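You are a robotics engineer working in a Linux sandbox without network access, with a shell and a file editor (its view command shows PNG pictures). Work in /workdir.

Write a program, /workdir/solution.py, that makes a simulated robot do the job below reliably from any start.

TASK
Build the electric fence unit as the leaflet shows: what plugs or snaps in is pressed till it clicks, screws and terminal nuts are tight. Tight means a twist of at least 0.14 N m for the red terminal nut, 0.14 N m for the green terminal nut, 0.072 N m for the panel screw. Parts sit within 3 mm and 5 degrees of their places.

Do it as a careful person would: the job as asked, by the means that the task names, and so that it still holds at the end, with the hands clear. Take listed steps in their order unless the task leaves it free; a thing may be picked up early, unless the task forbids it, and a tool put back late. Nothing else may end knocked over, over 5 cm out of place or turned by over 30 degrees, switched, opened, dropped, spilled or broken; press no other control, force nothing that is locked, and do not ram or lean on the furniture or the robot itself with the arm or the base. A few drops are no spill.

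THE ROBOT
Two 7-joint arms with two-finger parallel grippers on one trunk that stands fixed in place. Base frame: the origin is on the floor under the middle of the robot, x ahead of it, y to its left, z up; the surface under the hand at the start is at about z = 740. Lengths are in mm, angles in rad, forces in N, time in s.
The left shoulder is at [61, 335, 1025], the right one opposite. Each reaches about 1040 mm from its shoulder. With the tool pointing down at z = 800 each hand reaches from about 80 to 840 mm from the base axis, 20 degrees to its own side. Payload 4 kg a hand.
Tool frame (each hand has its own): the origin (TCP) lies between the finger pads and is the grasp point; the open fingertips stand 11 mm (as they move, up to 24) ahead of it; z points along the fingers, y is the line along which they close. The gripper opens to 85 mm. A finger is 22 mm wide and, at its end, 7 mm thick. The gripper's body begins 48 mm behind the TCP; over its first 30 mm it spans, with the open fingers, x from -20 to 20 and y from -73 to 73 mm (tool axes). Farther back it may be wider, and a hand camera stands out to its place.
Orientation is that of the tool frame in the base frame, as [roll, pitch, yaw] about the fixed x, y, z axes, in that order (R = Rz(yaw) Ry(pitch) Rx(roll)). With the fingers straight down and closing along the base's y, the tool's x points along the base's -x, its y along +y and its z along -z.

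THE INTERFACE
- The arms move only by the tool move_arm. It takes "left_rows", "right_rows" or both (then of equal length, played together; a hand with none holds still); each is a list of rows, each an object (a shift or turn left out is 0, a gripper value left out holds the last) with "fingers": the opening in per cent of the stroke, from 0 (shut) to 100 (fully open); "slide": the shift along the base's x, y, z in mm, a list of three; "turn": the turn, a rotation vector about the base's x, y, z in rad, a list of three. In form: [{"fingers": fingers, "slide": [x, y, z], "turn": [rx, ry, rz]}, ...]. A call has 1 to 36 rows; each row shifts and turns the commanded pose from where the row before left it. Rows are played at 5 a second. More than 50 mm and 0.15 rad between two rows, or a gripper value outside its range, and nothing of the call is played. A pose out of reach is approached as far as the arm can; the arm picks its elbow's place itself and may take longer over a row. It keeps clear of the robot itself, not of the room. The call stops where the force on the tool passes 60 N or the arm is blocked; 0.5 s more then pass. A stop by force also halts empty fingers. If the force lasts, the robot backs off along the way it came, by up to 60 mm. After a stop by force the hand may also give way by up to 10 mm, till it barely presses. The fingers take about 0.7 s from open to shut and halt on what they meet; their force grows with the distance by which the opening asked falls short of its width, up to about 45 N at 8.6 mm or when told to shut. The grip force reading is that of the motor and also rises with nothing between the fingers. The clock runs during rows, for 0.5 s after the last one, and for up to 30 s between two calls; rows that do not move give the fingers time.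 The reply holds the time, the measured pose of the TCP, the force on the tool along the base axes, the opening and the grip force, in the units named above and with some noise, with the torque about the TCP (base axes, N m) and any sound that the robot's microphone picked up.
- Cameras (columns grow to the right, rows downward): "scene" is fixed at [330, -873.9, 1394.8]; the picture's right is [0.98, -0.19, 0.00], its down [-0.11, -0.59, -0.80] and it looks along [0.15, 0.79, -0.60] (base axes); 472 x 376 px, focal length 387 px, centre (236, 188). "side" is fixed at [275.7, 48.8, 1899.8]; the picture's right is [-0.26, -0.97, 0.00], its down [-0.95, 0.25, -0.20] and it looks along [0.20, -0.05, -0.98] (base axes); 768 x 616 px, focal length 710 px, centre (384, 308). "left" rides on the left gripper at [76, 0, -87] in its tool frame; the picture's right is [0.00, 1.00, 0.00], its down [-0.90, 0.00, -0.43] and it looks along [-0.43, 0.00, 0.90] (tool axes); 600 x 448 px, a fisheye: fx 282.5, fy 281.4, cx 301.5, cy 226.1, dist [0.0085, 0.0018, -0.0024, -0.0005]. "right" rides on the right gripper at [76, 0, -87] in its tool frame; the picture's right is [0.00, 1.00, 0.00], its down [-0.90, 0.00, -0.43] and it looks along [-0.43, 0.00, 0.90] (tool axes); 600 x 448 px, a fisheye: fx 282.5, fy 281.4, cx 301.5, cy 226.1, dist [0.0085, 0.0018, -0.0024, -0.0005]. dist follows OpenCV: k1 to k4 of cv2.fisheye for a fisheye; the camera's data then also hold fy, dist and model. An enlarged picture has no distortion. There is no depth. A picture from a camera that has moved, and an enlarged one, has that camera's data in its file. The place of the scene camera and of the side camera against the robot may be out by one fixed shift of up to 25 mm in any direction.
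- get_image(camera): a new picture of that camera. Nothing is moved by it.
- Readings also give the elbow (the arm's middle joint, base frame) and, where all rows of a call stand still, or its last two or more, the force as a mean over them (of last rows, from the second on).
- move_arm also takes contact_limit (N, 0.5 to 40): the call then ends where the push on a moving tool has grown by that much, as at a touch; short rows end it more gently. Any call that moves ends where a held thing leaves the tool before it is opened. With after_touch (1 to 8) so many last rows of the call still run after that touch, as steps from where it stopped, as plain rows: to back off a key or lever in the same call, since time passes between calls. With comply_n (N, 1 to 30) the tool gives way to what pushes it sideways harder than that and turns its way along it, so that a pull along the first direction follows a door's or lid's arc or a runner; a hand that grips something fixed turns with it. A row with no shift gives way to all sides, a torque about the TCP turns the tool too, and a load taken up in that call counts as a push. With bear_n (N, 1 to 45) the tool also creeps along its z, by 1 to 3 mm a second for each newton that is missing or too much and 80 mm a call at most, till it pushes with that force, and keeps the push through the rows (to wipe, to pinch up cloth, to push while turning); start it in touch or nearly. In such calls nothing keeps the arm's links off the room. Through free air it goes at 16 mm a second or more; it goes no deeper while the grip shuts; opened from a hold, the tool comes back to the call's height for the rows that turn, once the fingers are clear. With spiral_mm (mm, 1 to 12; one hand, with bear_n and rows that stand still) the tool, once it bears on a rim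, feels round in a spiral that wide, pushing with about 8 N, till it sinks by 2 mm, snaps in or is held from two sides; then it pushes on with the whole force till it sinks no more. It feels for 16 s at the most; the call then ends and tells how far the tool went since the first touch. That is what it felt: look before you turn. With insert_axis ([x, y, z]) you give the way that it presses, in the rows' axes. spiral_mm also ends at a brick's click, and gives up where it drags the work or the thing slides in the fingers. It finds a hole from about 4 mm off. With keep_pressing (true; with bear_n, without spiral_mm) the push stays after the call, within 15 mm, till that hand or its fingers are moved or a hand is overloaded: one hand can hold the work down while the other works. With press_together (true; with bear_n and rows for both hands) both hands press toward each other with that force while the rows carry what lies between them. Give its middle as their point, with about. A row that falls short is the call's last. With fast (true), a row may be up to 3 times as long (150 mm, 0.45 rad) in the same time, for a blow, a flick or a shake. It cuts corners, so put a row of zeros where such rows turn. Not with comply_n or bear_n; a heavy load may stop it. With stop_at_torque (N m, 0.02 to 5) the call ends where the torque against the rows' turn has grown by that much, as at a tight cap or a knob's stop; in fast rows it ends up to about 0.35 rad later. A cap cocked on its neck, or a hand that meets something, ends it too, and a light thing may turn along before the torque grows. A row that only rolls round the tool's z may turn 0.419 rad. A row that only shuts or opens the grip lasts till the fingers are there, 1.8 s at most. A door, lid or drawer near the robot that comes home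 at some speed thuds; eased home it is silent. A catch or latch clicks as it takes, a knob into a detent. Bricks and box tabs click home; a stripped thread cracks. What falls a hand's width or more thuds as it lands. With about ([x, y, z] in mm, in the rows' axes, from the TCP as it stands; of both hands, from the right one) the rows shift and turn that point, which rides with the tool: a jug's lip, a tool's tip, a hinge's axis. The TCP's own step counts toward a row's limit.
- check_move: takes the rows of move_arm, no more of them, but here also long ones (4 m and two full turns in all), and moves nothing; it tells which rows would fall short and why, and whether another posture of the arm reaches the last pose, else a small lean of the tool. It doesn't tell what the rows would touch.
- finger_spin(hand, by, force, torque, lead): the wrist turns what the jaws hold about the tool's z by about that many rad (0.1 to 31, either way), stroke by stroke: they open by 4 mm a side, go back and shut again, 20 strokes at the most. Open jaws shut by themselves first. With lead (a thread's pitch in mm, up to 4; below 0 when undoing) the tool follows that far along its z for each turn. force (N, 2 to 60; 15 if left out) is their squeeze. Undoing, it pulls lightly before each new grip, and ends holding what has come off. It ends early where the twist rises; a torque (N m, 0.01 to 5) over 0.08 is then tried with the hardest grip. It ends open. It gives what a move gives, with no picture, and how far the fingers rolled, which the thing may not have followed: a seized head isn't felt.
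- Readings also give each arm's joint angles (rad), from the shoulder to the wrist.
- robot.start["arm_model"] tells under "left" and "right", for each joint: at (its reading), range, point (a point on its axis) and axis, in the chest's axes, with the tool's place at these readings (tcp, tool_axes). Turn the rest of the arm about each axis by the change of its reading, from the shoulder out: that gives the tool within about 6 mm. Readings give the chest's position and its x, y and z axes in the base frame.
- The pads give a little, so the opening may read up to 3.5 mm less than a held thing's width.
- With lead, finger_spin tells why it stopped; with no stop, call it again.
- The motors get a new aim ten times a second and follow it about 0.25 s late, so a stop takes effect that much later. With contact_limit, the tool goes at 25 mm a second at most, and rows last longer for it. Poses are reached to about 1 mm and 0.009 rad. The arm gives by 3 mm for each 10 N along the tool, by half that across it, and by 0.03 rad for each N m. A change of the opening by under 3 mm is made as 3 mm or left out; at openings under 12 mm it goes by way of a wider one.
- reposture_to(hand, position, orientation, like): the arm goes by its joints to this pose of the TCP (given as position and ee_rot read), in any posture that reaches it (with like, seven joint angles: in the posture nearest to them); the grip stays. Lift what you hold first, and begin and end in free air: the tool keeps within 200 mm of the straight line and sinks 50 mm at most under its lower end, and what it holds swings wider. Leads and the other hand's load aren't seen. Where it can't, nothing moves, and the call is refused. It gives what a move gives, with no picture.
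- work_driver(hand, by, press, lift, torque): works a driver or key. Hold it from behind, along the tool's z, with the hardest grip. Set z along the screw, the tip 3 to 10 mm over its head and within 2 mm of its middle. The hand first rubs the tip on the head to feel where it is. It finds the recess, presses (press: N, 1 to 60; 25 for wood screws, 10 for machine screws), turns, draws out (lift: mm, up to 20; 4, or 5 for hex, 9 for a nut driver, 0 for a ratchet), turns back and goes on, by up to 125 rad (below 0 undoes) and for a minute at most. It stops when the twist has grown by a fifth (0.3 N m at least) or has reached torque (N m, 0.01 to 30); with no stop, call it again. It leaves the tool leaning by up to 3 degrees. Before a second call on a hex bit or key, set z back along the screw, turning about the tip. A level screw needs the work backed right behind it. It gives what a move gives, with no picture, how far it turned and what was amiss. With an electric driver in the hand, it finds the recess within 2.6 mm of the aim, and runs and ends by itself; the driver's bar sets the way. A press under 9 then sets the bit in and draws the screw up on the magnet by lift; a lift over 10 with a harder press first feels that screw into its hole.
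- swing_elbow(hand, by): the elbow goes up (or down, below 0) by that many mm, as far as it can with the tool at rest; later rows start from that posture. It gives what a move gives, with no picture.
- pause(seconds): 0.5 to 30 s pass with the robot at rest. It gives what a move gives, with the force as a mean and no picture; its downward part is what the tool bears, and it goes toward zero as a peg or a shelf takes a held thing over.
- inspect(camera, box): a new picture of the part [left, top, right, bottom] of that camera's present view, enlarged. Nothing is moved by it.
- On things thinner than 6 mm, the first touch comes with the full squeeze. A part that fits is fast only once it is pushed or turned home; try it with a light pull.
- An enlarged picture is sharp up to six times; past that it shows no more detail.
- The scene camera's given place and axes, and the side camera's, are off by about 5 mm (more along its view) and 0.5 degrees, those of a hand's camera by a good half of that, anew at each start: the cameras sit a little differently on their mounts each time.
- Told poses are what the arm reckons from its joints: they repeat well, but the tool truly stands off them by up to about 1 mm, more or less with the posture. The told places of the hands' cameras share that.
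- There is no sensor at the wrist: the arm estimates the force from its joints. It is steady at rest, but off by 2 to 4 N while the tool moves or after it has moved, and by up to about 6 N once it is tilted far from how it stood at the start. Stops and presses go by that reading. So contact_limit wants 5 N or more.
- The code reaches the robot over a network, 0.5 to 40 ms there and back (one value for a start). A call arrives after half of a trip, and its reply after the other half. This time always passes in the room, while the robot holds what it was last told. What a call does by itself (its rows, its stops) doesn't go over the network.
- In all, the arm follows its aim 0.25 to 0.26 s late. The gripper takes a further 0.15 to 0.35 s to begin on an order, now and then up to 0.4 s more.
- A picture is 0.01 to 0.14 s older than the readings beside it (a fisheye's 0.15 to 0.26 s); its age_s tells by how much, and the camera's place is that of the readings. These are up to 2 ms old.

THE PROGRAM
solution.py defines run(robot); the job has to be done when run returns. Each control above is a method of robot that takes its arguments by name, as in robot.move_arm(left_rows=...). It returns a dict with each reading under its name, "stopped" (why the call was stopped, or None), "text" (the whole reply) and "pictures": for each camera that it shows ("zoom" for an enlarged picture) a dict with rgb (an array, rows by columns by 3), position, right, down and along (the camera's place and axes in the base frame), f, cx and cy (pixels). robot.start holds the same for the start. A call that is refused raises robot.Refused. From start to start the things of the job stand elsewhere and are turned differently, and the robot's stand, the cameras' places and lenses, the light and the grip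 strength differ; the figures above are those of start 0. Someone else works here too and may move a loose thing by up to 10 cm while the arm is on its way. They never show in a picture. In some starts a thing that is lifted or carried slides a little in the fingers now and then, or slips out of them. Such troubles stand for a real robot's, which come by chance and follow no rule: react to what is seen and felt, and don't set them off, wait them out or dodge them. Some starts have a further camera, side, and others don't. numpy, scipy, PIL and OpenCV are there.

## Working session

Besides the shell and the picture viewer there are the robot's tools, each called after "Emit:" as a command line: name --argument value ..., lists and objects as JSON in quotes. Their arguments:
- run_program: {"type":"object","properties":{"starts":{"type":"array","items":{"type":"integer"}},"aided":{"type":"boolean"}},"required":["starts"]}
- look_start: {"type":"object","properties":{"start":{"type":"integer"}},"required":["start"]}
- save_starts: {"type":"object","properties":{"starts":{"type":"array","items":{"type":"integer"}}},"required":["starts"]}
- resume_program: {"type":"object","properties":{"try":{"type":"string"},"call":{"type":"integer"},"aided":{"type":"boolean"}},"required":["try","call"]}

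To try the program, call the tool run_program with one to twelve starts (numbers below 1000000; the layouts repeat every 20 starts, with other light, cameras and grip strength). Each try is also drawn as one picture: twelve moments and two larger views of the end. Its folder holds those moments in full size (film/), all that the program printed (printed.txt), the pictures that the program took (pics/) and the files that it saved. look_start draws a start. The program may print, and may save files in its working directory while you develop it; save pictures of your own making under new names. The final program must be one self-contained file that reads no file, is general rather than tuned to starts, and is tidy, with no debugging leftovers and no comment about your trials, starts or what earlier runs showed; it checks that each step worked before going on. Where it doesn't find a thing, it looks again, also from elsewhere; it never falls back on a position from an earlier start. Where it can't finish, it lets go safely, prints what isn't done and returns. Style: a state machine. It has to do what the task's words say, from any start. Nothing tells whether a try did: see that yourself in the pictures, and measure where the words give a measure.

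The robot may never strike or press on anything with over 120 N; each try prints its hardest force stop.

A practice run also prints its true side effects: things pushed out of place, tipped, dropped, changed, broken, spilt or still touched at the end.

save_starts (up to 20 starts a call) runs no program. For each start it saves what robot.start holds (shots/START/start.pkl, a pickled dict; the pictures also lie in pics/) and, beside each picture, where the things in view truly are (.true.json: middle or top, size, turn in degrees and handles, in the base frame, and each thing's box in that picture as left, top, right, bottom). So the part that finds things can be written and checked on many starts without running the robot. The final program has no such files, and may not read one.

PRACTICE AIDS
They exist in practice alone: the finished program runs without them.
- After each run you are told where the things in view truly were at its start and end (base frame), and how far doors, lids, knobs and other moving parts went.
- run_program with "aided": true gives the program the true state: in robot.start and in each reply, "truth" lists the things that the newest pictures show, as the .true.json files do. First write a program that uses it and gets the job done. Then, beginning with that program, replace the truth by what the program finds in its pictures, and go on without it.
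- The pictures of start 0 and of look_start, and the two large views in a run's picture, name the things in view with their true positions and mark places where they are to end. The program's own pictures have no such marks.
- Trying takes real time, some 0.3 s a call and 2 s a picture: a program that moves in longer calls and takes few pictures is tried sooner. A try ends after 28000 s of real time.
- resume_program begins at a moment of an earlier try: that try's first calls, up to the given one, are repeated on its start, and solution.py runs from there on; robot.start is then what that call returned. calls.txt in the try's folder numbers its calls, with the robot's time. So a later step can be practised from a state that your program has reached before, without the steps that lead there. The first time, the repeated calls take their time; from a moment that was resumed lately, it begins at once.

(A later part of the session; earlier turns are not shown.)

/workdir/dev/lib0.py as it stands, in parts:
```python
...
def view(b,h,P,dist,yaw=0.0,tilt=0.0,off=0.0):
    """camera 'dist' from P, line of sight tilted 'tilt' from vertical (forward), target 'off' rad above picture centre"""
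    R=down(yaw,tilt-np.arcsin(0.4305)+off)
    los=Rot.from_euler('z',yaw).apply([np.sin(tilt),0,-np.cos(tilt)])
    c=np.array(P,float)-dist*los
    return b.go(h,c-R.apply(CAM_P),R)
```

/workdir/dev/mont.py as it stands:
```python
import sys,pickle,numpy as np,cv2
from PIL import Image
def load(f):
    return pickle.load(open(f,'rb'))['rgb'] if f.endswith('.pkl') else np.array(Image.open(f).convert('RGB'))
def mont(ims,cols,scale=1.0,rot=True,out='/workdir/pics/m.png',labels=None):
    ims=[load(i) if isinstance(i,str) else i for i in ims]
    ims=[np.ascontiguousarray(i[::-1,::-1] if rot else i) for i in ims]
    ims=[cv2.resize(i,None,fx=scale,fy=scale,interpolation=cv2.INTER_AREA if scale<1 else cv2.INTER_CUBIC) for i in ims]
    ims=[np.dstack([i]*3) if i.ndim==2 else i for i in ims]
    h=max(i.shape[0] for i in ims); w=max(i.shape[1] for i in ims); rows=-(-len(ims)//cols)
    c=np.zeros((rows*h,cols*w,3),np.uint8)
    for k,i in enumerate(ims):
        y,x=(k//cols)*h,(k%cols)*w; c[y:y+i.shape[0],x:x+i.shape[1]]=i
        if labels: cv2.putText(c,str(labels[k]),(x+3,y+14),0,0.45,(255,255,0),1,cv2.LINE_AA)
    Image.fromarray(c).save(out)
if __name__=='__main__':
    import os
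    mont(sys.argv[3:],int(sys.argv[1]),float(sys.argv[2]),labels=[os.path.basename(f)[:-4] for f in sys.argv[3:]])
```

```bash
mkdir -p /workdir/src; cd /workdir; cat > src/s10_geometry.py <<'E'
# ----------------------------------------------------------------------------
# Geometry
# ----------------------------------------------------------------------------

UP = np.array([0.0, 0.0, 1.0])
DEG = math.pi / 180


def pose(position=(0, 0, 0), turn=(0, 0, 0)):
    """4x4 pose from a position and a rotation vector."""
    T = np.eye(4)
    T[:3, :3] = cv2.Rodrigues(np.array(turn, float))[0]
    T[:3, 3] = position
    return T


def flat_pose(x, y, z, yaw=0.0):
    return pose((x, y, z), (0, 0, yaw))


def inverse(T):
    out = np.eye(4)
    out[:3, :3] = T[:3, :3].T
    out[:3, 3] = -T[:3, :3].T @ T[:3, 3]
    return out


def carry(T, points):
    return np.asarray(points, float) @ T[:3, :3].T + T[:3, 3]


def shifted(T, by):
    out = T.copy()
    out[:3, 3] += by
    return out


def turn_between(A, B):
    """Rotation vector, in the outer frame, that takes pose A's axes to pose B's."""
    return Rotation.from_matrix(B[:3, :3] @ A[:3, :3].T).as_rotvec()


def yaw_of(T):
    return math.atan2(T[1, 0] - T[0, 1], T[0, 0] + T[1, 1])


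def lean_of(T):
    return math.acos(np.clip(T[2, 2], -1, 1))


def wrap(angle):
    return (angle + math.pi) % (2 * math.pi) - math.pi


def unit(v):
    v = np.asarray(v, float)
    return v / (np.linalg.norm(v, axis=-1, keepdims=True) + 1e-12)


def rectangle(sx, sy, z, at=(0, 0)):
    return np.array([(at[0] + a * sx / 2, at[1] + b * sy / 2, z)
                     for a, b in ((1, 1), (-1, 1), (-1, -1), (1, -1))], float)


def circle(diameter, z, at=(0, 0), sides=20):
    a = np.arange(sides) * 2 * math.pi / sides
    r = diameter / 2 / (1 - (math.pi / sides) ** 2 / 3)
    return np.stack([at[0] + r * np.cos(a), at[1] + r * np.sin(a), np.full(sides, float(z))], 1)


class Solid:
    """A convex piece. `edges` is "all", "outline" (a smooth body) or "none" (it only hides)."""

    def __init__(self, points, colour, edges="all"):
        hull = ConvexHull(np.asarray(points, float))
        self.colour = colour
        self.corners = hull.points[hull.vertices]
        _, first, face = np.unique(np.round(hull.equations, 4) + 0.0, axis=0,
                                   return_index=True, return_inverse=True)
        face = face.ravel()
        self.planes = hull.equations[first]
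        self.edges = []
        for i, simplex in enumerate(hull.simplices if edges != "none" else []):
            for k, j in enumerate(hull.neighbors[i]):
                if j > i and face[i] != face[j]:
                    a, b = hull.points[np.delete(simplex, k)]
                    na, nb = self.planes[face[i], :3], self.planes[face[j], :3]
                    sharp = edges == "all" and na @ nb < math.cos(35 * DEG)
                    self.edges.append(np.concatenate([a, b, na, nb, [sharp]]))


def box(sx, sy, z0, z1, colour, at=(0, 0), edges="all"):
    return Solid(np.vstack([rectangle(sx, sy, z0, at), rectangle(sx, sy, z1, at)]), colour, edges)


def rounded_box(sx, sy, z0, z1, radius, colour, at=(0, 0)):
    core = np.vstack([rectangle(sx - 2 * radius, sy - 2 * radius, z, at) for z in (z0 + radius, z1 - radius)])
    ball = unit([v for v in itertools.product((-1, 0, 1), repeat=3) if any(v)]) * radius
    return Solid((core[:, None] + ball).reshape(-1, 3), colour, "outline")


def turned(profile, colour, at=(0, 0), edges="all", sides=20):
    """A solid of revolution from (diameter, z) pairs."""
    return Solid(np.vstack([circle(d, z, at, sides) for d, z in profile]), colour, edges)


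class Model:
    """Convex solids, and marks: closed lines drawn on them, each with the way that it faces."""

    def __init__(self, solids, marks=()):
        self.solids = list(solids)
        self.planes = np.vstack([s.planes for s in self.solids])
        self.first_plane = np.cumsum([0] + [len(s.planes) for s in self.solids[:-1]])
        self.corners = np.vstack([s.corners for s in self.solids])
        self.low, self.high = self.corners.min(0), self.corners.max(0)
        self.middle = (self.low + self.high) / 2
        edges = [e for s in self.solids for e in s.edges]
        for mark in marks:
            line, facing = mark if isinstance(mark, tuple) else (mark, UP)
            edges += [np.concatenate([a, b, facing, facing, [1]]) for a, b in zip(line, np.roll(line, -1, 0))]
        self.edges = np.array(edges).reshape(-1, 13)

    def cast(self, eye, ways, margin=0.0):
        """Rays eye + t * way: t of the first hit (inf for none) and the solid that is hit."""
        slope = ways @ self.planes[:, :3].T
        slope[np.abs(slope) < 1e-9] = 1e-9
        t = -(self.planes[:, :3] @ eye + self.planes[:, 3] - margin) / slope
        enter = np.maximum.reduceat(np.where(slope < 0, t, -np.inf), self.first_plane, 1)
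        leave = np.minimum.reduceat(np.where(slope > 0, t, np.inf), self.first_plane, 1)
        enter[(enter > leave) | (leave < 0)] = np.inf
        return enter.min(1), enter.argmin(1)

    def hides(self, eye, points, margin=-0.05):
        return self.cast(eye, points - eye, margin)[0] < 1

    def gap(self, points):
        """A lower bound of each point's distance from the model; below 0 inside."""
        height = points @ self.planes[:, :3].T + self.planes[:, 3]
        return np.maximum.reduceat(height, self.first_plane, 1).min(1)

    def seen_edges(self, eye, spacing):
        """Points on the edges that show from `eye`, with the edges' directions."""
        a, b = self.edges[:, :3], self.edges[:, 3:6]
        to_eye = unit(eye - (a + b) / 2)
        fa, fb = (self.edges[:, 6:9] * to_eye).sum(1), (self.edges[:, 9:12] * to_eye).sum(1)
        shown = np.where(self.edges[:, 12] > 0, np.maximum(fa, fb) > 0.02, (fa > 0) != (fb > 0))
        a, b = a[shown], b[shown]
        length = np.linalg.norm(b - a, axis=1)
        count = np.diff(np.floor(np.concatenate([[0], np.cumsum(length)]) / spacing + 0.5)).astype(int)
        which = np.repeat(np.arange(len(a)), count)
        part = (np.arange(len(which)) - np.repeat(np.cumsum(count) - count, count) + 0.5) / count[which]
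        points = a[which] + part[:, None] * (b - a)[which]
        free = ~self.hides(eye, points)
        return points[free], unit((b - a)[which])[free]
E
cat > src/s00_head.py <<'E'
import itertools
import math

import cv2
import numpy as np
from scipy import ndimage
from scipy.spatial import ConvexHull
from scipy.spatial.transform import Rotation
E
cat > src/s30_view.py <<'E'
# ----------------------------------------------------------------------------
# Pictures, and fitting models to their edges
# ----------------------------------------------------------------------------

class Lens:
    """A camera's projection. Pixel places are array indices."""

    def __init__(self, picture):
        self.f = np.array([picture["f"], picture.get("fy", picture["f"])], float)
        self.centre = np.array([picture["cx"], picture["cy"]], float) - 0.5
        self.dist = picture.get("dist")
        self.size = np.array(picture["rgb"].shape[1::-1])

    def bend(self, angle):
        k, a2 = self.dist, angle * angle
        return angle * (1 + a2 * (k[0] + a2 * (k[1] + a2 * (k[2] + a2 * k[3]))))

    def project(self, p):
        if self.dist is None:
            return self.centre + self.f * p[..., :2] / np.maximum(p[..., 2:], 1e-3)
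        r = np.linalg.norm(p[..., :2], axis=-1, keepdims=True) + 1e-9
        return self.centre + self.f * p[..., :2] / r * self.bend(np.arctan2(r, p[..., 2:]))

    def ray(self, uv):
        m = (np.asarray(uv, float) - self.centre) / self.f
        if self.dist is None:
            return unit(np.concatenate([m, np.ones_like(m[..., :1])], -1))
        r = np.linalg.norm(m, axis=-1, keepdims=True) + 1e-9
        angle = r
        for _ in range(3):
            angle = angle + r - self.bend(angle)
        return np.concatenate([m / r * np.sin(angle), np.cos(angle)], -1)

    def shows(self, uv, border=3):
        inside = ((uv >= border) & (uv <= self.size - 1 - border)).all(-1)
        if self.dist is not None:
            inside &= np.linalg.norm((uv - self.centre) / self.f, axis=-1) < 1.03
        return inside


class View:
    """A picture with its camera's pose, and the (model, pose) pairs that stand in its way."""

    def __init__(self, picture, camera, blockers=()):
        self.lens = Lens(picture)
        self.rgb = np.asarray(picture["rgb"], np.float32)
        self.camera = camera
        self.blockers = list(blockers)
        self.slopes = {}

    @property
    def eye(self):
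        return self.camera[:3, 3]

    def project(self, points):
        return self.lens.project((points - self.eye) @ self.camera[:3, :3])

    def ray(self, uv):
        return self.lens.ray(uv) @ self.camera[:3, :3].T

    def on_level(self, uv, z):
        way = self.ray(uv)
        return self.eye + way * (z - self.eye[2]) / np.minimum(way[..., 2:], -1e-3)

    def mm_per_pixel(self, point):
        depth = (point - self.eye) @ self.camera[:3, 2] if self.lens.dist is None else np.linalg.norm(point - self.eye)
        return max(depth, 1.0) / self.lens.f[0]

    def open_to(self, points, margin=1.0):
        """Which points are in the picture with no blocker before them."""
        free = self.lens.shows(self.project(points))
        for model, T in self.blockers:
            back = inverse(T)
            free[free] = ~model.hides(carry(back, self.eye), carry(back, points[free]), margin)
        return free

    def slope(self, blur):
        """The gradients of the picture's three channels, along its columns and its rows."""
        if blur not in self.slopes:
            soft = cv2.GaussianBlur(16 * np.sqrt(self.rgb + 12), (0, 0), blur)
            self.slopes[blur] = [cv2.Sobel(soft, cv2.CV_32F, dx, 1 - dx, ksize=1) / 2 for dx in (1, 0)]
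        return self.slopes[blur]

    def contrast(self, uv, normals, blur):
        """How strongly the colour changes across lines with these normals, as the height of a step."""
        gx, gy = (sample(g, uv) for g in self.slope(blur))
        across = gx * normals[..., :1] + gy * normals[..., 1:]
        along = gy * normals[..., :1] - gx * normals[..., 1:]
        return 2.5 * blur * np.maximum(np.linalg.norm(across, axis=-1) - np.linalg.norm(along, axis=-1), 0)


def sample(image, uv):
    """Bilinear samples of an image at an array of pixel places of any shape."""
    flat = np.asarray(uv, np.float32).reshape(-1, 2)
    grid = np.zeros((len(flat) // 512 + 1, 512, 2), np.float32)
    grid.reshape(-1, 2)[:len(flat)] = flat
    got = cv2.remap(image, grid, None, cv2.INTER_LINEAR, borderMode=cv2.BORDER_REPLICATE)
    return got.reshape(-1, *image.shape[2:])[:len(flat)].reshape(*uv.shape[:-1], *image.shape[2:])


class Outline:
    """The edge points of a model that a view should show, and where it does show them."""

    def __init__(self, view, model, T, pixels=5.0, margin=1.0):
        self.view = view
        self.scale = view.mm_per_pixel(carry(T, model.middle))
        points, ways = model.seen_edges(carry(inverse(T), view.eye), pixels * self.scale)
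        free = view.open_to(carry(T, points), margin)
        self.points, ways = points[free], ways[free]
        self.uv = view.project(carry(T, self.points))
        tangent = unit(view.project(carry(T, self.points + 0.1 * ways)) - self.uv)
        self.normals = np.stack([-tangent[:, 1], tangent[:, 0]], 1)
        self.expected = len(self.points)

    def snap(self, reach):
        """Moves each point to the best edge within `reach` pixels; drops those that have none."""
        steps = np.arange(-reach - 1, reach + 1.01, 0.5)
        places = self.uv[:, None] + steps[:, None] * self.normals[:, None]
        c = self.view.contrast(places, self.normals[:, None], 1.0)
        left, mid, right = c[:, :-2], c[:, 1:-1], c[:, 2:]
        worth = np.where((mid >= left) & (mid > right) & (mid > 5), np.sqrt(np.minimum(mid, 60)), 0)
        worth = worth * np.exp(-0.5 * (steps[1:-1] / (0.7 * reach)) ** 2)
        rows, best = np.arange(len(c)), worth.argmax(1)
        left, mid, right = left[rows, best], mid[rows, best], right[rows, best]
        offset = steps[best + 1] + 0.25 * (left - right) / np.minimum(left - 2 * mid + right, -1e-6)
        keep = worth[rows, best] > 0
        self.uv = (self.uv + offset[:, None] * self.normals)[keep]
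        self.points, self.normals = self.points[keep], self.normals[keep]
        self.weights = np.minimum(mid[keep] / 25, 1)
        return self

    def misses(self, T, camera=None):
        """Distances in pixels from the model's edges at pose T to the edges found."""
        camera = self.view.camera if camera is None else camera
        uv = self.view.lens.project(carry(inverse(camera) @ T, self.points))
        return ((uv - self.uv) * self.normals).sum(1)


def robust_fit(misses, weights, x, spread, scale, rounds=4):
    """Least squares that ignores outliers; x has a prior of mean 0 and the given spread."""
    spread = np.maximum(np.asarray(spread, float), 1e-6)
    for _ in range(rounds):
        r = misses(x)
        J = np.stack([(misses(x + 1e-4 * e) - r) / 1e-4 for e in np.eye(len(x))], 1)
        w = weights / (1 + (r / scale) ** 2) ** 2 / EDGE_NOISE ** 2
        information = J.T @ (w[:, None] * J) + np.diag(spread ** -2)
        x = x - np.linalg.solve(information, J.T @ (w * r) + x / spread ** 2)
    return x


EDGE_NOISE = 1.5
E
cat > dev/dv.py <<'E'
"""dev loader: exec the src modules, plus drawing helpers"""
import glob,pickle,sys,os
sys.path.insert(0,'/workdir/dev')
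for f in sorted(glob.glob('/workdir/src/s*.py')):
    exec(compile(open(f).read(),f,'exec'),globals())
from mont import mont
np.set_printoptions(precision=2,suppress=True,linewidth=200)
_a=0.445
MOUNT0=np.eye(4); MOUNT0[:3,:3]=np.array([[0,1,0],[-np.cos(_a),0,-np.sin(_a)],[-np.sin(_a),0,np.cos(_a)]]).T; MOUNT0[:3,3]=(76.3,0,-87.4)
def told(p):
    T=np.eye(4); T[:3,:3]=Rotation.from_matrix(np.stack([p['right'],p['down'],p['along']],1)).as_matrix(); T[:3,3]=p['position']; return T
def draw(view,items,up=1,gamma=0.8,crop=None):
    im=(255*(view.rgb/255.)**gamma).astype(np.uint8)
    if up!=1: im=cv2.resize(im,None,fx=up,fy=up,interpolation=cv2.INTER_CUBIC)
    allu=[]
    for model,T in items:
        o=Outline(view,model,T,3.0/up*1.5)
        for u in o.uv:
            q=np.round((u+0.5)*up-0.5).astype(int); im[q[1],q[0]]=(255,0,255)
        allu.append((o.uv+.5)*up)
    if crop is not None and len(np.vstack(allu)):
        u=np.vstack(allu); c=(u.min(0)+u.max(0))/2; x,y=np.clip(c-crop/2,0,np.array(im.shape[1::-1])-crop).astype(int); im=im[y:y+crop,x:x+crop]
    return im
E
cat > dev/fit_housing.py <<'E'
from dv import *
P0=dict(sx=170,sy=240,rim=83,wall=2.5,postx=0,posty=108,postd=13,holed=5,postz=83,
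 ax=40,ay=65,bx=40,by=-5,cx=40,cy=-71,asx=46,asy=77,bsx=38,bsy=61,csx=52,csy=57,fw=3,fz=25,
 rx=-42,ry=-68,rdo=48,rdi=43,rz=22,s1x=-17,s1y=85,s2x=-65,s2y=-17,sd=7,sz=22)
def housing(p):
    g=type('P',(),p); m=[rectangle(g.sx,g.sy,g.rim),rectangle(g.sx-2*g.wall,g.sy-2*g.wall,g.rim)]
    s=[box(g.wall,g.sy,8,g.rim,'w',(a*(g.sx-g.wall)/2,0),'none') for a in(1,-1)]+[box(g.sx,g.wall,8,g.rim,'w',(0,a*(g.sy-g.wall)/2),'none') for a in(1,-1)]
    for a in (1,-1):
        m+=[circle(g.holed,g.postz,(g.postx,a*g.posty)),circle(g.postd,g.postz,(g.postx,a*g.posty))]; s.append(turned([(g.postd,10),(g.postd,g.postz)],'w',(g.postx,a*g.posty),'none'))
    for k in 'abc':
        m+=[rectangle(p[k+'sx'],p[k+'sy'],g.fz,(p[k+'x'],p[k+'y']))]
    m+=[circle(g.rdo,g.rz,(g.rx,g.ry),24),circle(g.rdi,g.rz,(g.rx,g.ry),24)]
    m+=[circle(g.sd,g.sz,(g.s1x,g.s1y),12),circle(g.sd,g.sz,(g.s2x,g.s2y),12)]
    return Model(s,m)
def load(run,h,use_tcp=True):
    out=[]
    for f in sorted(glob.glob(f'/workdir/runs/{run}/c{h[0]}*.pk')):
        d=pickle.load(open(f,'rb')); tool=told(d['pic'])@inverse(MOUNT0)
        if use_tcp: tool[:3,3]=d['rd'][h+'_position']
        v=View(d['pic'],tool@MOUNT0); v.tool=tool; out.append(v)
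    return out
def calib(views,model,T,reaches=(14,8,4,2,2)):
    x=np.zeros(12); sp=[20,20,20,.02,.02,.05,5,5,5,.02,.02,.02]
    for reach in reaches:
        Tn=T@pose(x[:3],x[3:6]); M=MOUNT0@pose(x[6:9],x[9:])
        for v in views: v.camera=v.tool@M
        os_=[Outline(v,model,Tn).snap(reach) for v in views]
        f=lambda x:np.concatenate([o.misses(T@pose(x[:3],x[3:6]),o.view.tool@MOUNT0@pose(x[6:9],x[9:])) for o in os_])
        x=robust_fit(f,np.concatenate([o.weights for o in os_]),x,sp,max(reach/2,1))
    Tn=T@pose(x[:3],x[3:6]); M=MOUNT0@pose(x[6:9],x[9:])
    for v in views: v.camera=v.tool@M
    r=f(x); print('calib',Tn[:3,3],x[3:6]*1000,'mount',M[:3,3],x[9:]*1000,'mad',np.median(abs(r)).round(3),len(r))
    return Tn,M
if __name__=='__main__':
    m=housing(P0)
    m=Model(m.solids,[rectangle(170,240,83),rectangle(165,235,83)])
    for run,T in (('007_start0',flat_pose(590,-50,740)),('007_start1',flat_pose(640,100,740))):
      for h in ('right','left'):
        for u in (True,False):
            vs=load(run,h,u); Tn,M=calib(vs,m,T)
    vs=load('007_start0','right'); Tn,M=calib(vs,m,flat_pose(590,-50,740))
    mont([draw(v,[(housing(P0),Tn)],1.5) for v in vs[:4]],2,1)
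E
cd dev; time python3 fit_housing.py
```

```text
calib [589.79 -49.59 740.13] [0.37 1.5  2.96] mount [ 76.13   1.13 -88.74] [0.88 1.51 0.57] mad 0.489 5173
calib [589.43 -49.96 741.16] [2.22 0.87 1.58] mount [ 76.15   0.72 -89.45] [0.86 2.24 2.27] mad 0.506 5172
calib [589.99 -49.83 740.53] [ 0.46  0.35 -0.52] mount [ 75.98   0.01 -88.34] [0.86 0.27 3.98] mad 0.599 5212
calib [589.21 -50.55 741.57] [ 0.25  0.9  -4.59] mount [ 75.54  -0.06 -89.87] [ 2.01 -0.83  7.85] mad 0.601 5213
calib [639.67  99.84 740.69] [-1.66  1.45  7.71] mount [ 78.06   2.02 -85.23] [-7.42  4.79 -9.46] mad 0.501 4697
calib [640.08 100.25 741.5 ] [-2.62  3.02 15.76] mount [ 78.52   1.84 -85.32] [ -8.75   7.57 -17.1 ] mad 0.501 4637
calib [640.33 100.91 740.99] [-0.32 -1.16 -7.52] mount [ 73.13  -1.7  -84.78] [ 1.09 -2.4   8.54] mad 0.542 4595
calib [641.15 101.96 741.44] [ 0.38  0.11 -5.33] mount [ 72.78  -2.59 -85.69] [1.82 0.9  7.62] mad 0.626 4614
calib [589.79 -49.59 740.13] [0.37 1.5  2.96] mount [ 76.13   1.13 -88.74] [0.88 1.51 0.57] mad 0.489 5173
real	0m7.170s
user	0m6.775s
sys	0m0.434s
```

View /workdir/pics/m.png

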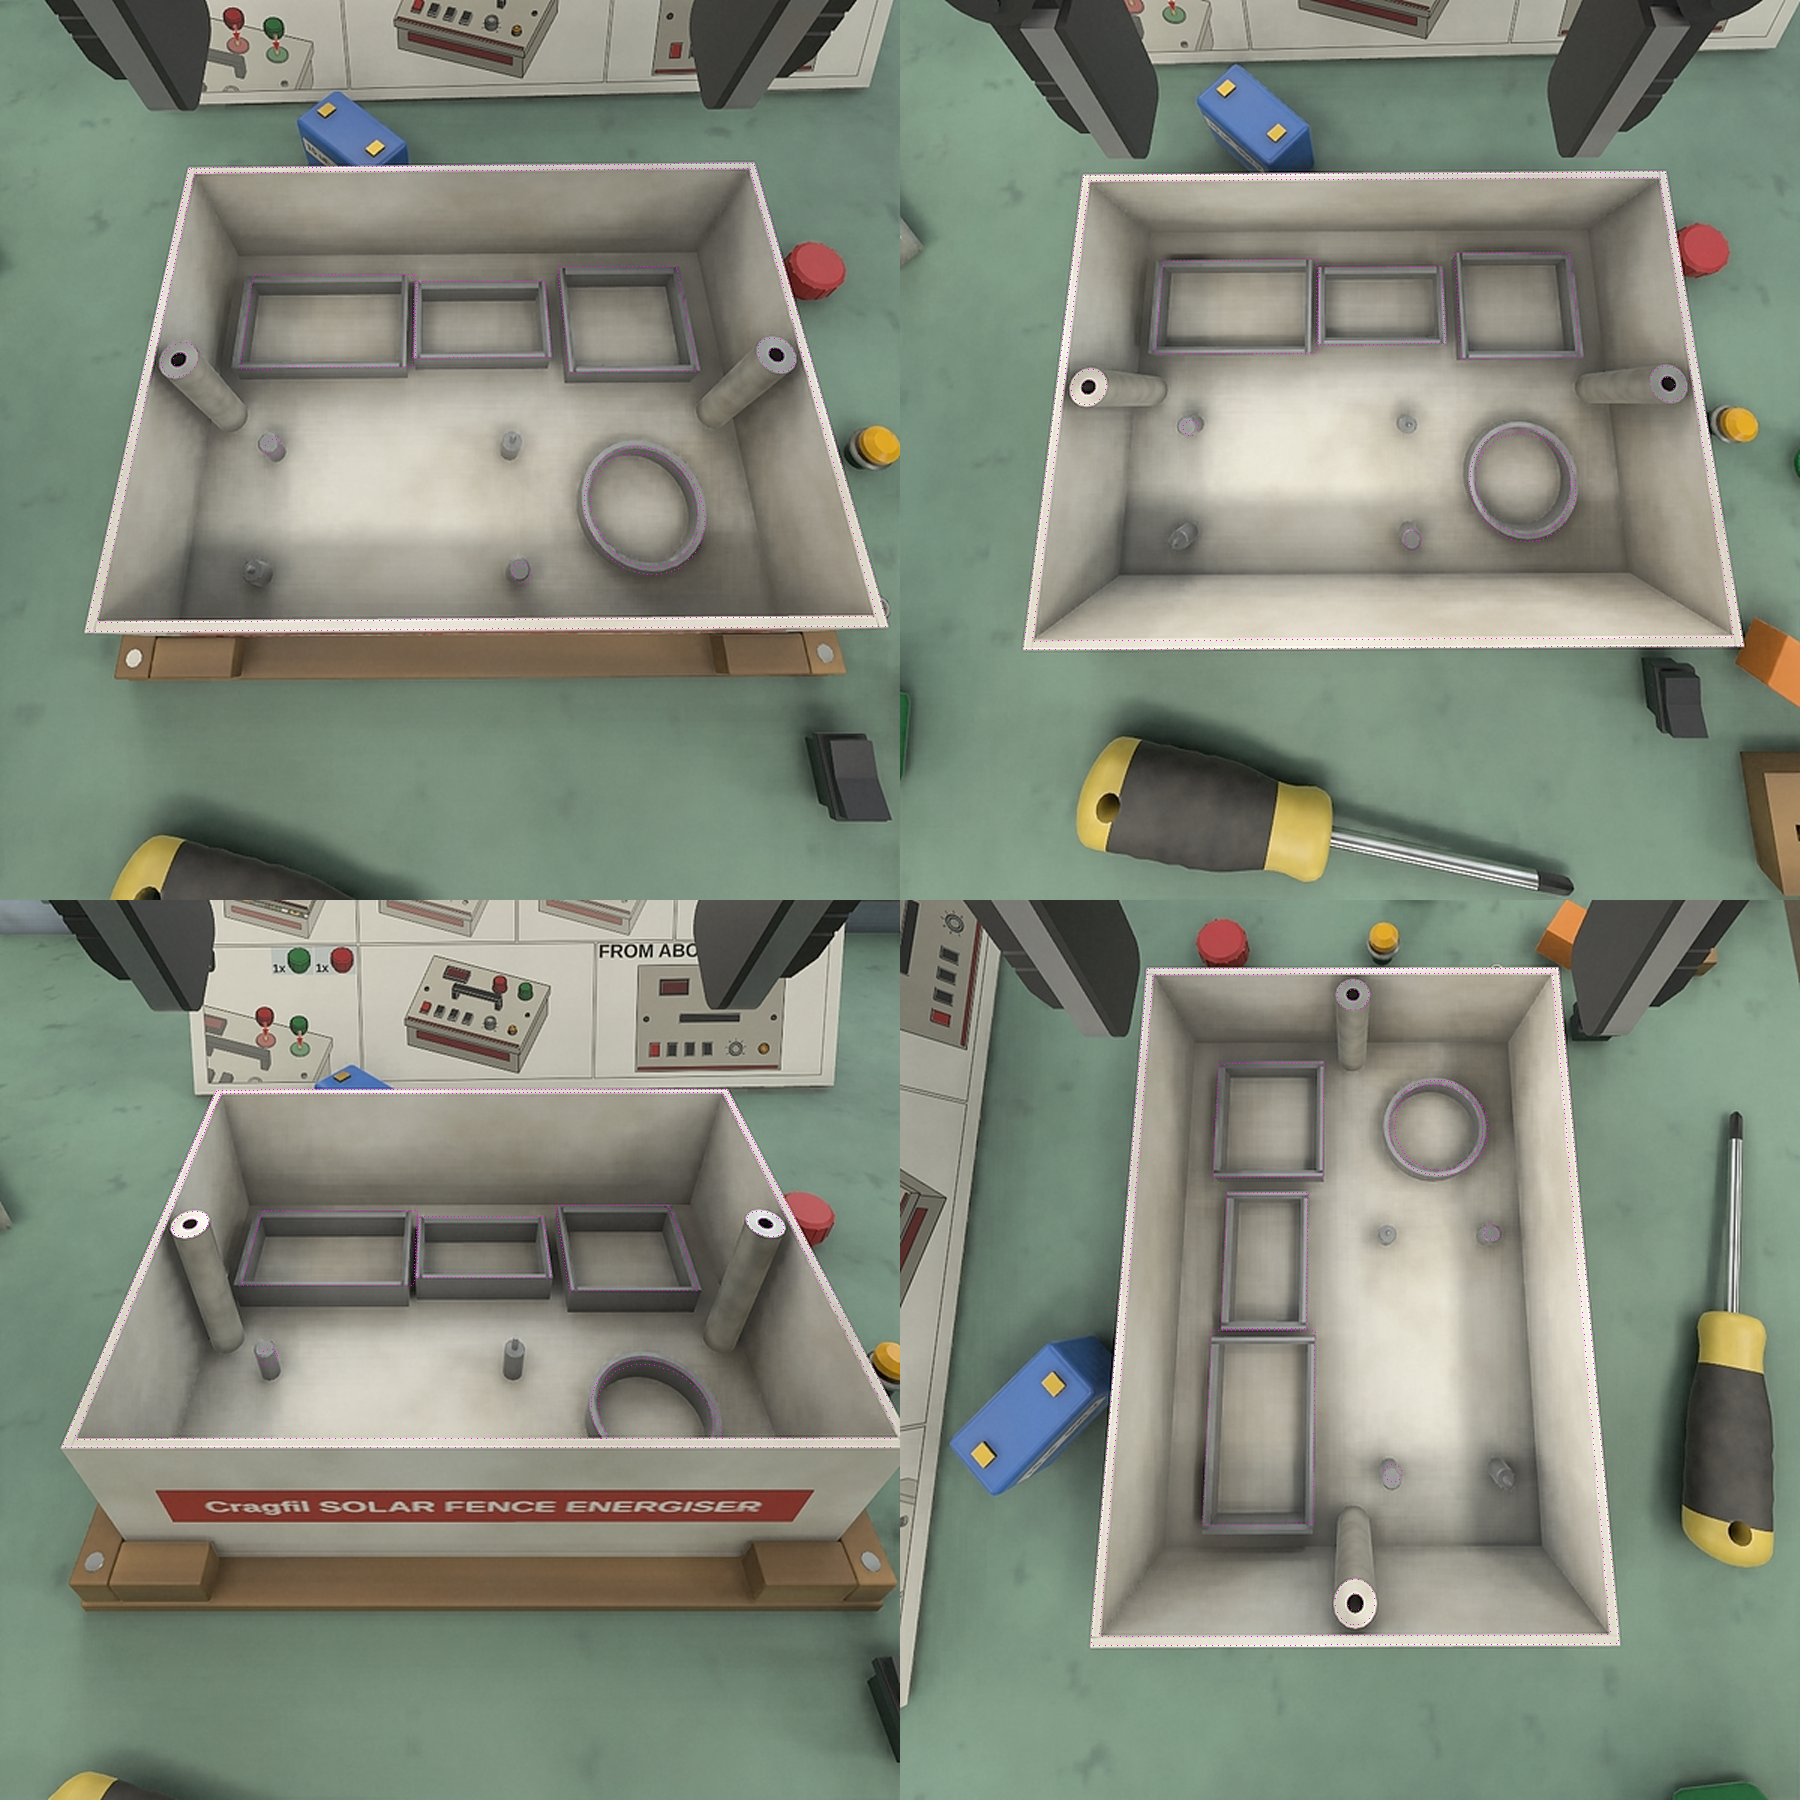

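```bash
cd /workdir; ls src dev
cd dev; cat > pfit.py <<'E'
from dv import *
def dim_fit(views,build,p,free,T,reaches=(4,3,2,2),cam_free=False,pose_sp=(5,5,5,.02,.02,.05),verbose=True,px=4):
    """fit model dimensions: edges keep their order under small changes, so use finite differences on the edge table"""
    p=dict(p)
    for reach in reaches:
        m=build(p); os_=[Outline(v,m,T,px).snap(reach) for v in views]
        a,b=m.edges[:,:3],m.edges[:,3:6]; D=[]
        idx=[]
        for o in os_:
            t=np.clip(((o.points[:,None]-a)*(b-a)).sum(-1)/((b-a)**2).sum(-1),0,1)
            d=np.linalg.norm(o.points[:,None]-(a+t[...,None]*(b-a)),axis=-1); e=d.argmin(1); idx.append((e,t[np.arange(len(e)),e]))
        allp=np.vstack([a,b])
        for k in free:
            q=dict(p); q[k]+=0.02; m2=build(q); p2=np.vstack([m2.edges[:,:3],m2.edges[:,3:6]])
            from scipy.spatial import cKDTree
            j=cKDTree(p2).query(allp)[1]; dp=(p2[j]-allp)/0.02; dp[np.linalg.norm(dp,axis=1)>4]=0
            D.append([dp[e]*(1-t[:,None])+dp[len(a)+e]*t[:,None] for e,t in idx])
        base=[o.points.copy() for o in os_]
        Ds=[np.stack([D[k][i] for k in range(len(free))],-1) for i in range(len(os_))]
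        def f(x):
            out=[]
            for o,b0,dd in zip(os_,base,Ds):
                o.points=b0+dd@x[12:]; out.append(o.misses(T@pose(x[:3],x[3:6]),o.view.camera@pose(x[6:9],x[9:12])))
            return np.concatenate(out)
        sp=list(pose_sp)+([3,3,3,.01,.01,.01] if cam_free else [0]*6)+[2]*len(free)
        x=robust_fit(f,np.concatenate([o.weights for o in os_]),np.zeros(len(sp)),sp,max(reach/2,.7),3)
        r=f(x); T=T@pose(x[:3],x[3:6])
        for v in views: v.camera=v.camera@pose(x[6:9],x[9:12])
        for k,d in zip(free,x[12:]): p[k]+=d
    if verbose: print('T',T[:3,3],round(yaw_of(T)/DEG,2),'lean',round(lean_of(T)/DEG,2),'mad',np.median(abs(r)).round(2),' '.join(f'{k}={p[k]:.2f}' for k in free))
    return p,T
E
cat > fh2.py <<'E'
from pfit import *
from fit_housing import housing,P0,load,calib
m=Model(housing(P0).solids,[rectangle(170,240,83),rectangle(165,235,83)])
for run,T0 in (('007_start0',flat_pose(590,-50,740)),('007_start1',flat_pose(640,100,740))):
  for h in ('right','left'):
    vs=load(run,h); T,M=calib(vs,m,T0)
    p,T=dim_fit(vs,housing,P0,[k for k in P0 if k not in('rim','fw')],T,cam_free=True,reaches=(3,2,2,1.5))
    M=inverse(vs[0].tool)@vs[0].camera; print('   mount',M[:3,3],turn_between(MOUNT0,M)*1000)
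E
python3 fh2.py
```

```text
dev:
dv.py
fit_housing.py
lib0.py
mont.py
ortho.py
tri.py

src:
s00_head.py
s10_geometry.py
s30_view.py
calib [589.79 -49.59 740.13] [0.37 1.5  2.96] mount [ 76.13   1.13 -88.74] [0.88 1.51 0.57] mad 0.489 5173
T [589.89 -49.54 740.02] -0.01 lean 0.04 mad 0.23 sx=169.78 sy=239.62 wall=3.05 postx=-0.02 posty=107.76 postd=13.85 holed=5.16 postz=83.11 ax=39.76 ay=64.45 bx=39.74 by=-5.01 cx=39.74 cy=-71.73 asx=45.68 asy=77.18 bsx=37.78 bsy=61.72 csx=51.64 csy=57.57 fz=25.18 rx=-41.28 ry=-67.50 rdo=47.21 rdi=44.35 rz=22.44 s1x=-16.22 s1y=85.31 s2x=-63.37 s2y=-15.78 sd=7.43 sz=26.69
   mount [ 75.89   1.14 -87.77] [-2.02  0.92  3.1 ]
calib [589.99 -49.83 740.53] [ 0.46  0.35 -0.52] mount [ 75.98   0.01 -88.34] [0.86 0.27 3.98] mad 0.599 5212
T [590.21 -49.73 740.32] -0.15 lean 0.06 mad 0.21 sx=169.72 sy=239.40 wall=3.19 postx=-0.04 posty=107.58 postd=13.97 holed=4.78 postz=83.08 ax=39.67 ay=64.30 bx=39.65 by=-4.95 cx=39.69 cy=-71.65 asx=45.79 asy=76.68 bsx=37.84 bsy=61.83 csx=51.65 csy=57.69 fz=25.17 rx=-41.39 ry=-67.79 rdo=47.20 rdi=43.76 rz=22.47 s1x=-16.03 s1y=85.12 s2x=-63.65 s2y=-15.81 sd=7.04 sz=26.87
   mount [ 75.65   0.04 -87.2 ] [-2.23  1.22  5.8 ]
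calib [639.67  99.84 740.69] [-1.66  1.45  7.71] mount [ 78.06   2.02 -85.23] [-7.42  4.79 -9.46] mad 0.501 4697
T [639.86  99.79 740.39] 0.35 lean 0.11 mad 0.25 sx=169.39 sy=238.87 wall=3.15 postx=-0.02 posty=107.47 postd=13.86 holed=4.97 postz=82.93 ax=39.65 ay=64.24 bx=39.63 by=-4.98 cx=39.63 cy=-71.56 asx=45.59 asy=76.86 bsx=37.63 bsy=61.58 csx=51.50 csy=57.61 fz=25.33 rx=-41.10 ry=-67.18 rdo=46.90 rdi=44.30 rz=23.31 s1x=-16.83 s1y=85.57 s2x=-63.54 s2y=-16.59 sd=7.69 sz=25.38
   mount [ 77.69   1.94 -83.62] [-0.8  -7.37 -9.14]
calib [640.33 100.91 740.99] [-0.32 -1.16 -7.52] mount [ 73.13  -1.7  -84.78] [ 1.09 -2.4   8.54] mad 0.542 4595
T [640.54 100.83 740.81] 0.01 lean 0.03 mad 0.23 sx=171.18 sy=241.44 wall=3.31 postx=-0.01 posty=108.54 postd=14.04 holed=4.89 postz=82.96 ax=40.07 ay=64.88 bx=40.08 by=-5.04 cx=40.14 cy=-72.31 asx=46.10 asy=77.50 bsx=38.08 bsy=62.33 csx=52.13 csy=58.19 fz=24.65 rx=-41.56 ry=-68.06 rdo=47.45 rdi=44.65 rz=22.21 s1x=-16.04 s1y=85.87 s2x=-64.30 s2y=-16.88 sd=7.35 sz=25.06
   mount [ 72.89  -2.51 -85.96] [-2.78  2.85  0.94]
```

```bash
cd /workdir/dev; cat > fh3.py <<'E'
from pfit import *
from fit_housing import housing,P0,load,calib
P0.update(wall=3,postd=14,ax=40,ay=64.5,cy=-72,asy=77,bsy=62,csy=58,rx=-41.5,ry=-68,rdo=47.4,rdi=44.4,rz=22.5,s1x=-16,s1y=85.5,s2x=-64,s2y=-16.5,sz=26)
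m0=Model(housing(P0).solids,[rectangle(170,240,83),rectangle(164,234,83)]); m=housing(P0)
for run,T0 in (('007_start0',flat_pose(590,-50,740)),('007_start1',flat_pose(640,100,740))):
  for h in ('right','left'):
    vs=load(run,h); T,M=calib(vs,m0,T0)
    for v in vs:
        for reach in (3,2):
            o=Outline(v,m,T,4).snap(reach); x=robust_fit(lambda x:o.misses(T,v.camera@pose(x[:3],x[3:])),o.weights,np.zeros(6),[5,5,5,.02,.02,.02],1); v.camera=v.camera@pose(x[:3],x[3:])
        v.o=Outline(v,m,T,4).snap(2); v.f0=v.lens.f.copy(); v.c0=v.lens.centre.copy()
    print('  per-view mad',[round(np.median(abs(v.o.misses(T))),2) for v in vs])
    for mode in ('plain','f','f+c','f+t'):
        def f(x):
            out=[]
            for i,v in enumerate(vs):
                v.lens.f=v.f0*(1+x[12]); v.lens.centre=v.c0+x[13:15]*v.f0
                out.append(v.o.misses(T@pose(x[:3],x[3:6]),shifted(v.tool,x[15+3*i:18+3*i])@M@pose(x[6:9],x[9:12])))
            return np.concatenate(out)
        sp=[5,5,5,.02,.02,.02,5,5,5,.02,.02,.02,.02*('f' in mode)]+[.02*('c' in mode)]*2+[0.3*('+t' in mode)]*30
        x=robust_fit(f,np.concatenate([v.o.weights for v in vs]),np.zeros(45),sp,1,5)
        Mn=M@pose(x[6:9],x[9:12]); Tn=T@pose(x[:3],x[3:6])
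        print('  ',mode,'mad',np.median(abs(f(x))).round(3),'T',Tn[:3,3],turn_between(np.eye(4),Tn)*1000,'M',Mn[:3,3],turn_between(MOUNT0,Mn)*1000,'f%',x[12:15]*100, 'trms',x[15:].std().round(2))
E
python3 fh3.py
```

```text
calib [589.9  -49.55 740.11] [0.82 0.17 0.57] mount [ 75.96   1.08 -88.3 ] [1.03 0.9  2.97] mad 0.22 5174
  per-view mad [np.float64(0.2), np.float64(0.19), np.float64(0.16), np.float64(0.15), np.float64(0.23), np.float64(0.25), np.float64(0.2), np.float64(0.2), np.float64(0.16), np.float64(0.18)]
   plain mad 0.247 T [589.8  -49.53 740.11] [1.2  1.24 0.1 ] M [ 75.84   1.1  -88.34] [-2.11  1.54  2.86] f% [-0.  0. -0.] trms 0.0
   f mad 0.244 T [589.8  -49.53 740.11] [1.22 1.23 0.09] M [ 75.78   1.1  -88.19] [-2.13  1.5   2.88] f% [-0.08  0.   -0.  ] trms 0.0
   f+c mad 0.241 T [589.81 -49.53 740.2 ] [ 1.2   1.08 -0.49] M [ 75.51   1.19 -87.49] [-2.31  3.98  3.34] f% [-0.33  0.04 -0.29] trms 0.0
   f+t mad 0.185 T [589.79 -49.53 740.16] [1.44 1.75 1.39] M [ 75.59   0.78 -88.06] [-2.97  1.84  1.56] f% [-0.17  0.   -0.  ] trms 0.14
calib [590.24 -49.77 740.45] [ 0.51 -0.83 -0.21] mount [ 75.71  -0.17 -88.1 ] [1.63 0.85 4.09] mad 0.264 5205
  per-view mad [np.float64(0.29), np.float64(0.26), np.float64(0.22), np.float64(0.23), np.float64(0.27), np.float64(0.21), np.float64(0.27), np.float64(0.23), np.float64(0.21), np.float64(0.24)]
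   plain mad 0.276 T [590.11 -49.75 740.43] [ 0.61  0.51 -1.53] M [ 75.66   0.01 -88.1 ] [-2.15  1.84  4.75] f% [-0.  0. -0.] trms 0.0
   f mad 0.276 T [590.11 -49.75 740.43] [ 0.54  0.49 -1.54] M [ 75.6    0.   -87.96] [-2.18  1.81  4.73] f% [-0.07  0.   -0.  ] trms 0.0
   f+c mad 0.272 T [590.12 -49.76 740.5 ] [ 0.55  0.32 -2.16] M [ 75.45   0.11 -87.51] [-2.83  3.18  5.11] f% [-0.24  0.11 -0.18] trms 0.0
   f+t mad 0.241 T [590.11 -49.77 740.48] [0.5  0.84 1.53] M [ 75.54  -0.04 -87.77] [-1.77  1.74  1.72] f% [-0.17  0.   -0.  ] trms 0.09
calib [639.84  99.78 740.28] [-1.41  0.67  6.06] mount [ 77.8    2.15 -84.71] [-6.61  4.   -8.07] mad 0.279 4714
  per-view mad [np.float64(0.24), np.float64(0.23), np.float64(0.25), np.float64(0.23), np.float64(0.24), np.float64(0.23), np.float64(0.23), np.float64(0.22), np.float64(0.21), np.float64(0.2)]
   plain mad 0.282 T [639.76  99.8  740.39] [-1.    1.37  5.66] M [ 77.66   2.03 -84.87] [-0.59 -6.1  -8.54] f% [-0. -0.  0.] trms 0.0
   f mad 0.282 T [639.76  99.79 740.35] [-0.96  1.22  4.45] M [ 77.44   2.11 -84.06] [-0.58 -6.49 -7.33] f% [-0.36 -0.    0.  ] trms 0.0
   f+c mad 0.284 T [639.76  99.79 740.31] [-0.88  1.34  4.24] M [ 77.5    2.06 -84.24] [-0.38 -6.98 -7.04] f% [-0.28 -0.05  0.07] trms 0.0
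   f+t mad 0.221 T [639.73  99.78 740.62] [ 0.19  1.24 -0.93] M [ 77.34   2.61 -84.58] [-0.05 -5.85 -1.89] f% [-0.28  0.   -0.  ] trms 0.13
calib [640.39 100.9  740.62] [ 0.03  0.61 -3.79] mount [ 72.44  -2.29 -84.5 ] [3.49 0.45 5.64] mad 0.307 4605
  per-view mad [np.float64(0.26), np.float64(0.35), np.float64(0.29), np.float64(0.26), np.float64(0.32), np.float64(0.25), np.float64(0.27), np.float64(0.25), np.float64(0.2), np.float64(0.25)]
   plain mad 0.32 T [640.39 100.91 740.64] [ 0.05  0.83 -2.25] M [ 72.42  -2.4  -84.55] [-2.88  3.57  3.46] f% [-0.  0.  0.] trms 0.0
   f mad 0.318 T [640.4  100.91 740.64] [ 0.07  0.79 -2.21] M [ 72.31  -2.4  -84.24] [-2.87  3.48  3.42] f% [-0.14  0.    0.  ] trms 0.0
   f+c mad 0.322 T [640.39 100.91 740.63] [ 0.1  0.8 -2.8] M [ 72.33  -2.32 -84.26] [-3.24  3.38  3.89] f% [-0.14  0.06  0.01] trms 0.0
   f+t mad 0.269 T [640.42 100.99 741.38] [-0.16  0.13  0.83] M [ 72.19  -2.67 -85.22] [-3.16  4.07  0.37] f% [-0.09  0.   -0.  ] trms 0.21
```

```bash
cd /workdir/dev; cat > fp.py <<'E'
from pfit import *
M=MOUNT0@pose((0,0,0),(0,0,0)); M=pose(turn=np.array([-2.97,1.84,1.56])/1000)@MOUNT0; M[:3,3]=(75.7,0.8,-88.2)
def tipz(w): return 11+math.sqrt(57.15**2-(w/2-5.1)**2)-43.2
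def pads(p):
    g=type('P',(),p); s=[]
    for a in (1,-1):
        prof=[(g.hx,g.tip-g.ln),(g.hx,g.tip-g.cz),(g.hx-g.cx,g.tip)]
        s.append(Solid([(b*x+g.x0,a*y+g.y0,z) for x,z in prof for b in(1,-1) for y in (g.w/2,g.w/2+g.th)],'k'))
    return Model(s)
if __name__=='__main__':
    ims=[]
    for n in ('100','035','012'):
        d=pickle.load(open(f'/workdir/runs/008_start0/own{n}.pk','rb')); v=View(d['pic'],M); w=d['rd']['right_grip_width']
        p=dict(hx=11,tip=tipz(w),ln=37.5,cz=2,cx=2,w=w,th=6.5,x0=0,y0=0)
        v.rgb=np.clip(v.rgb*1.6,0,255)
        ims.append(draw(v,[(pads(p),np.eye(4))],1.5)[200:750])
    mont(ims,2,1,False)
E
python3 fp.py
```

```text
(no output)
```

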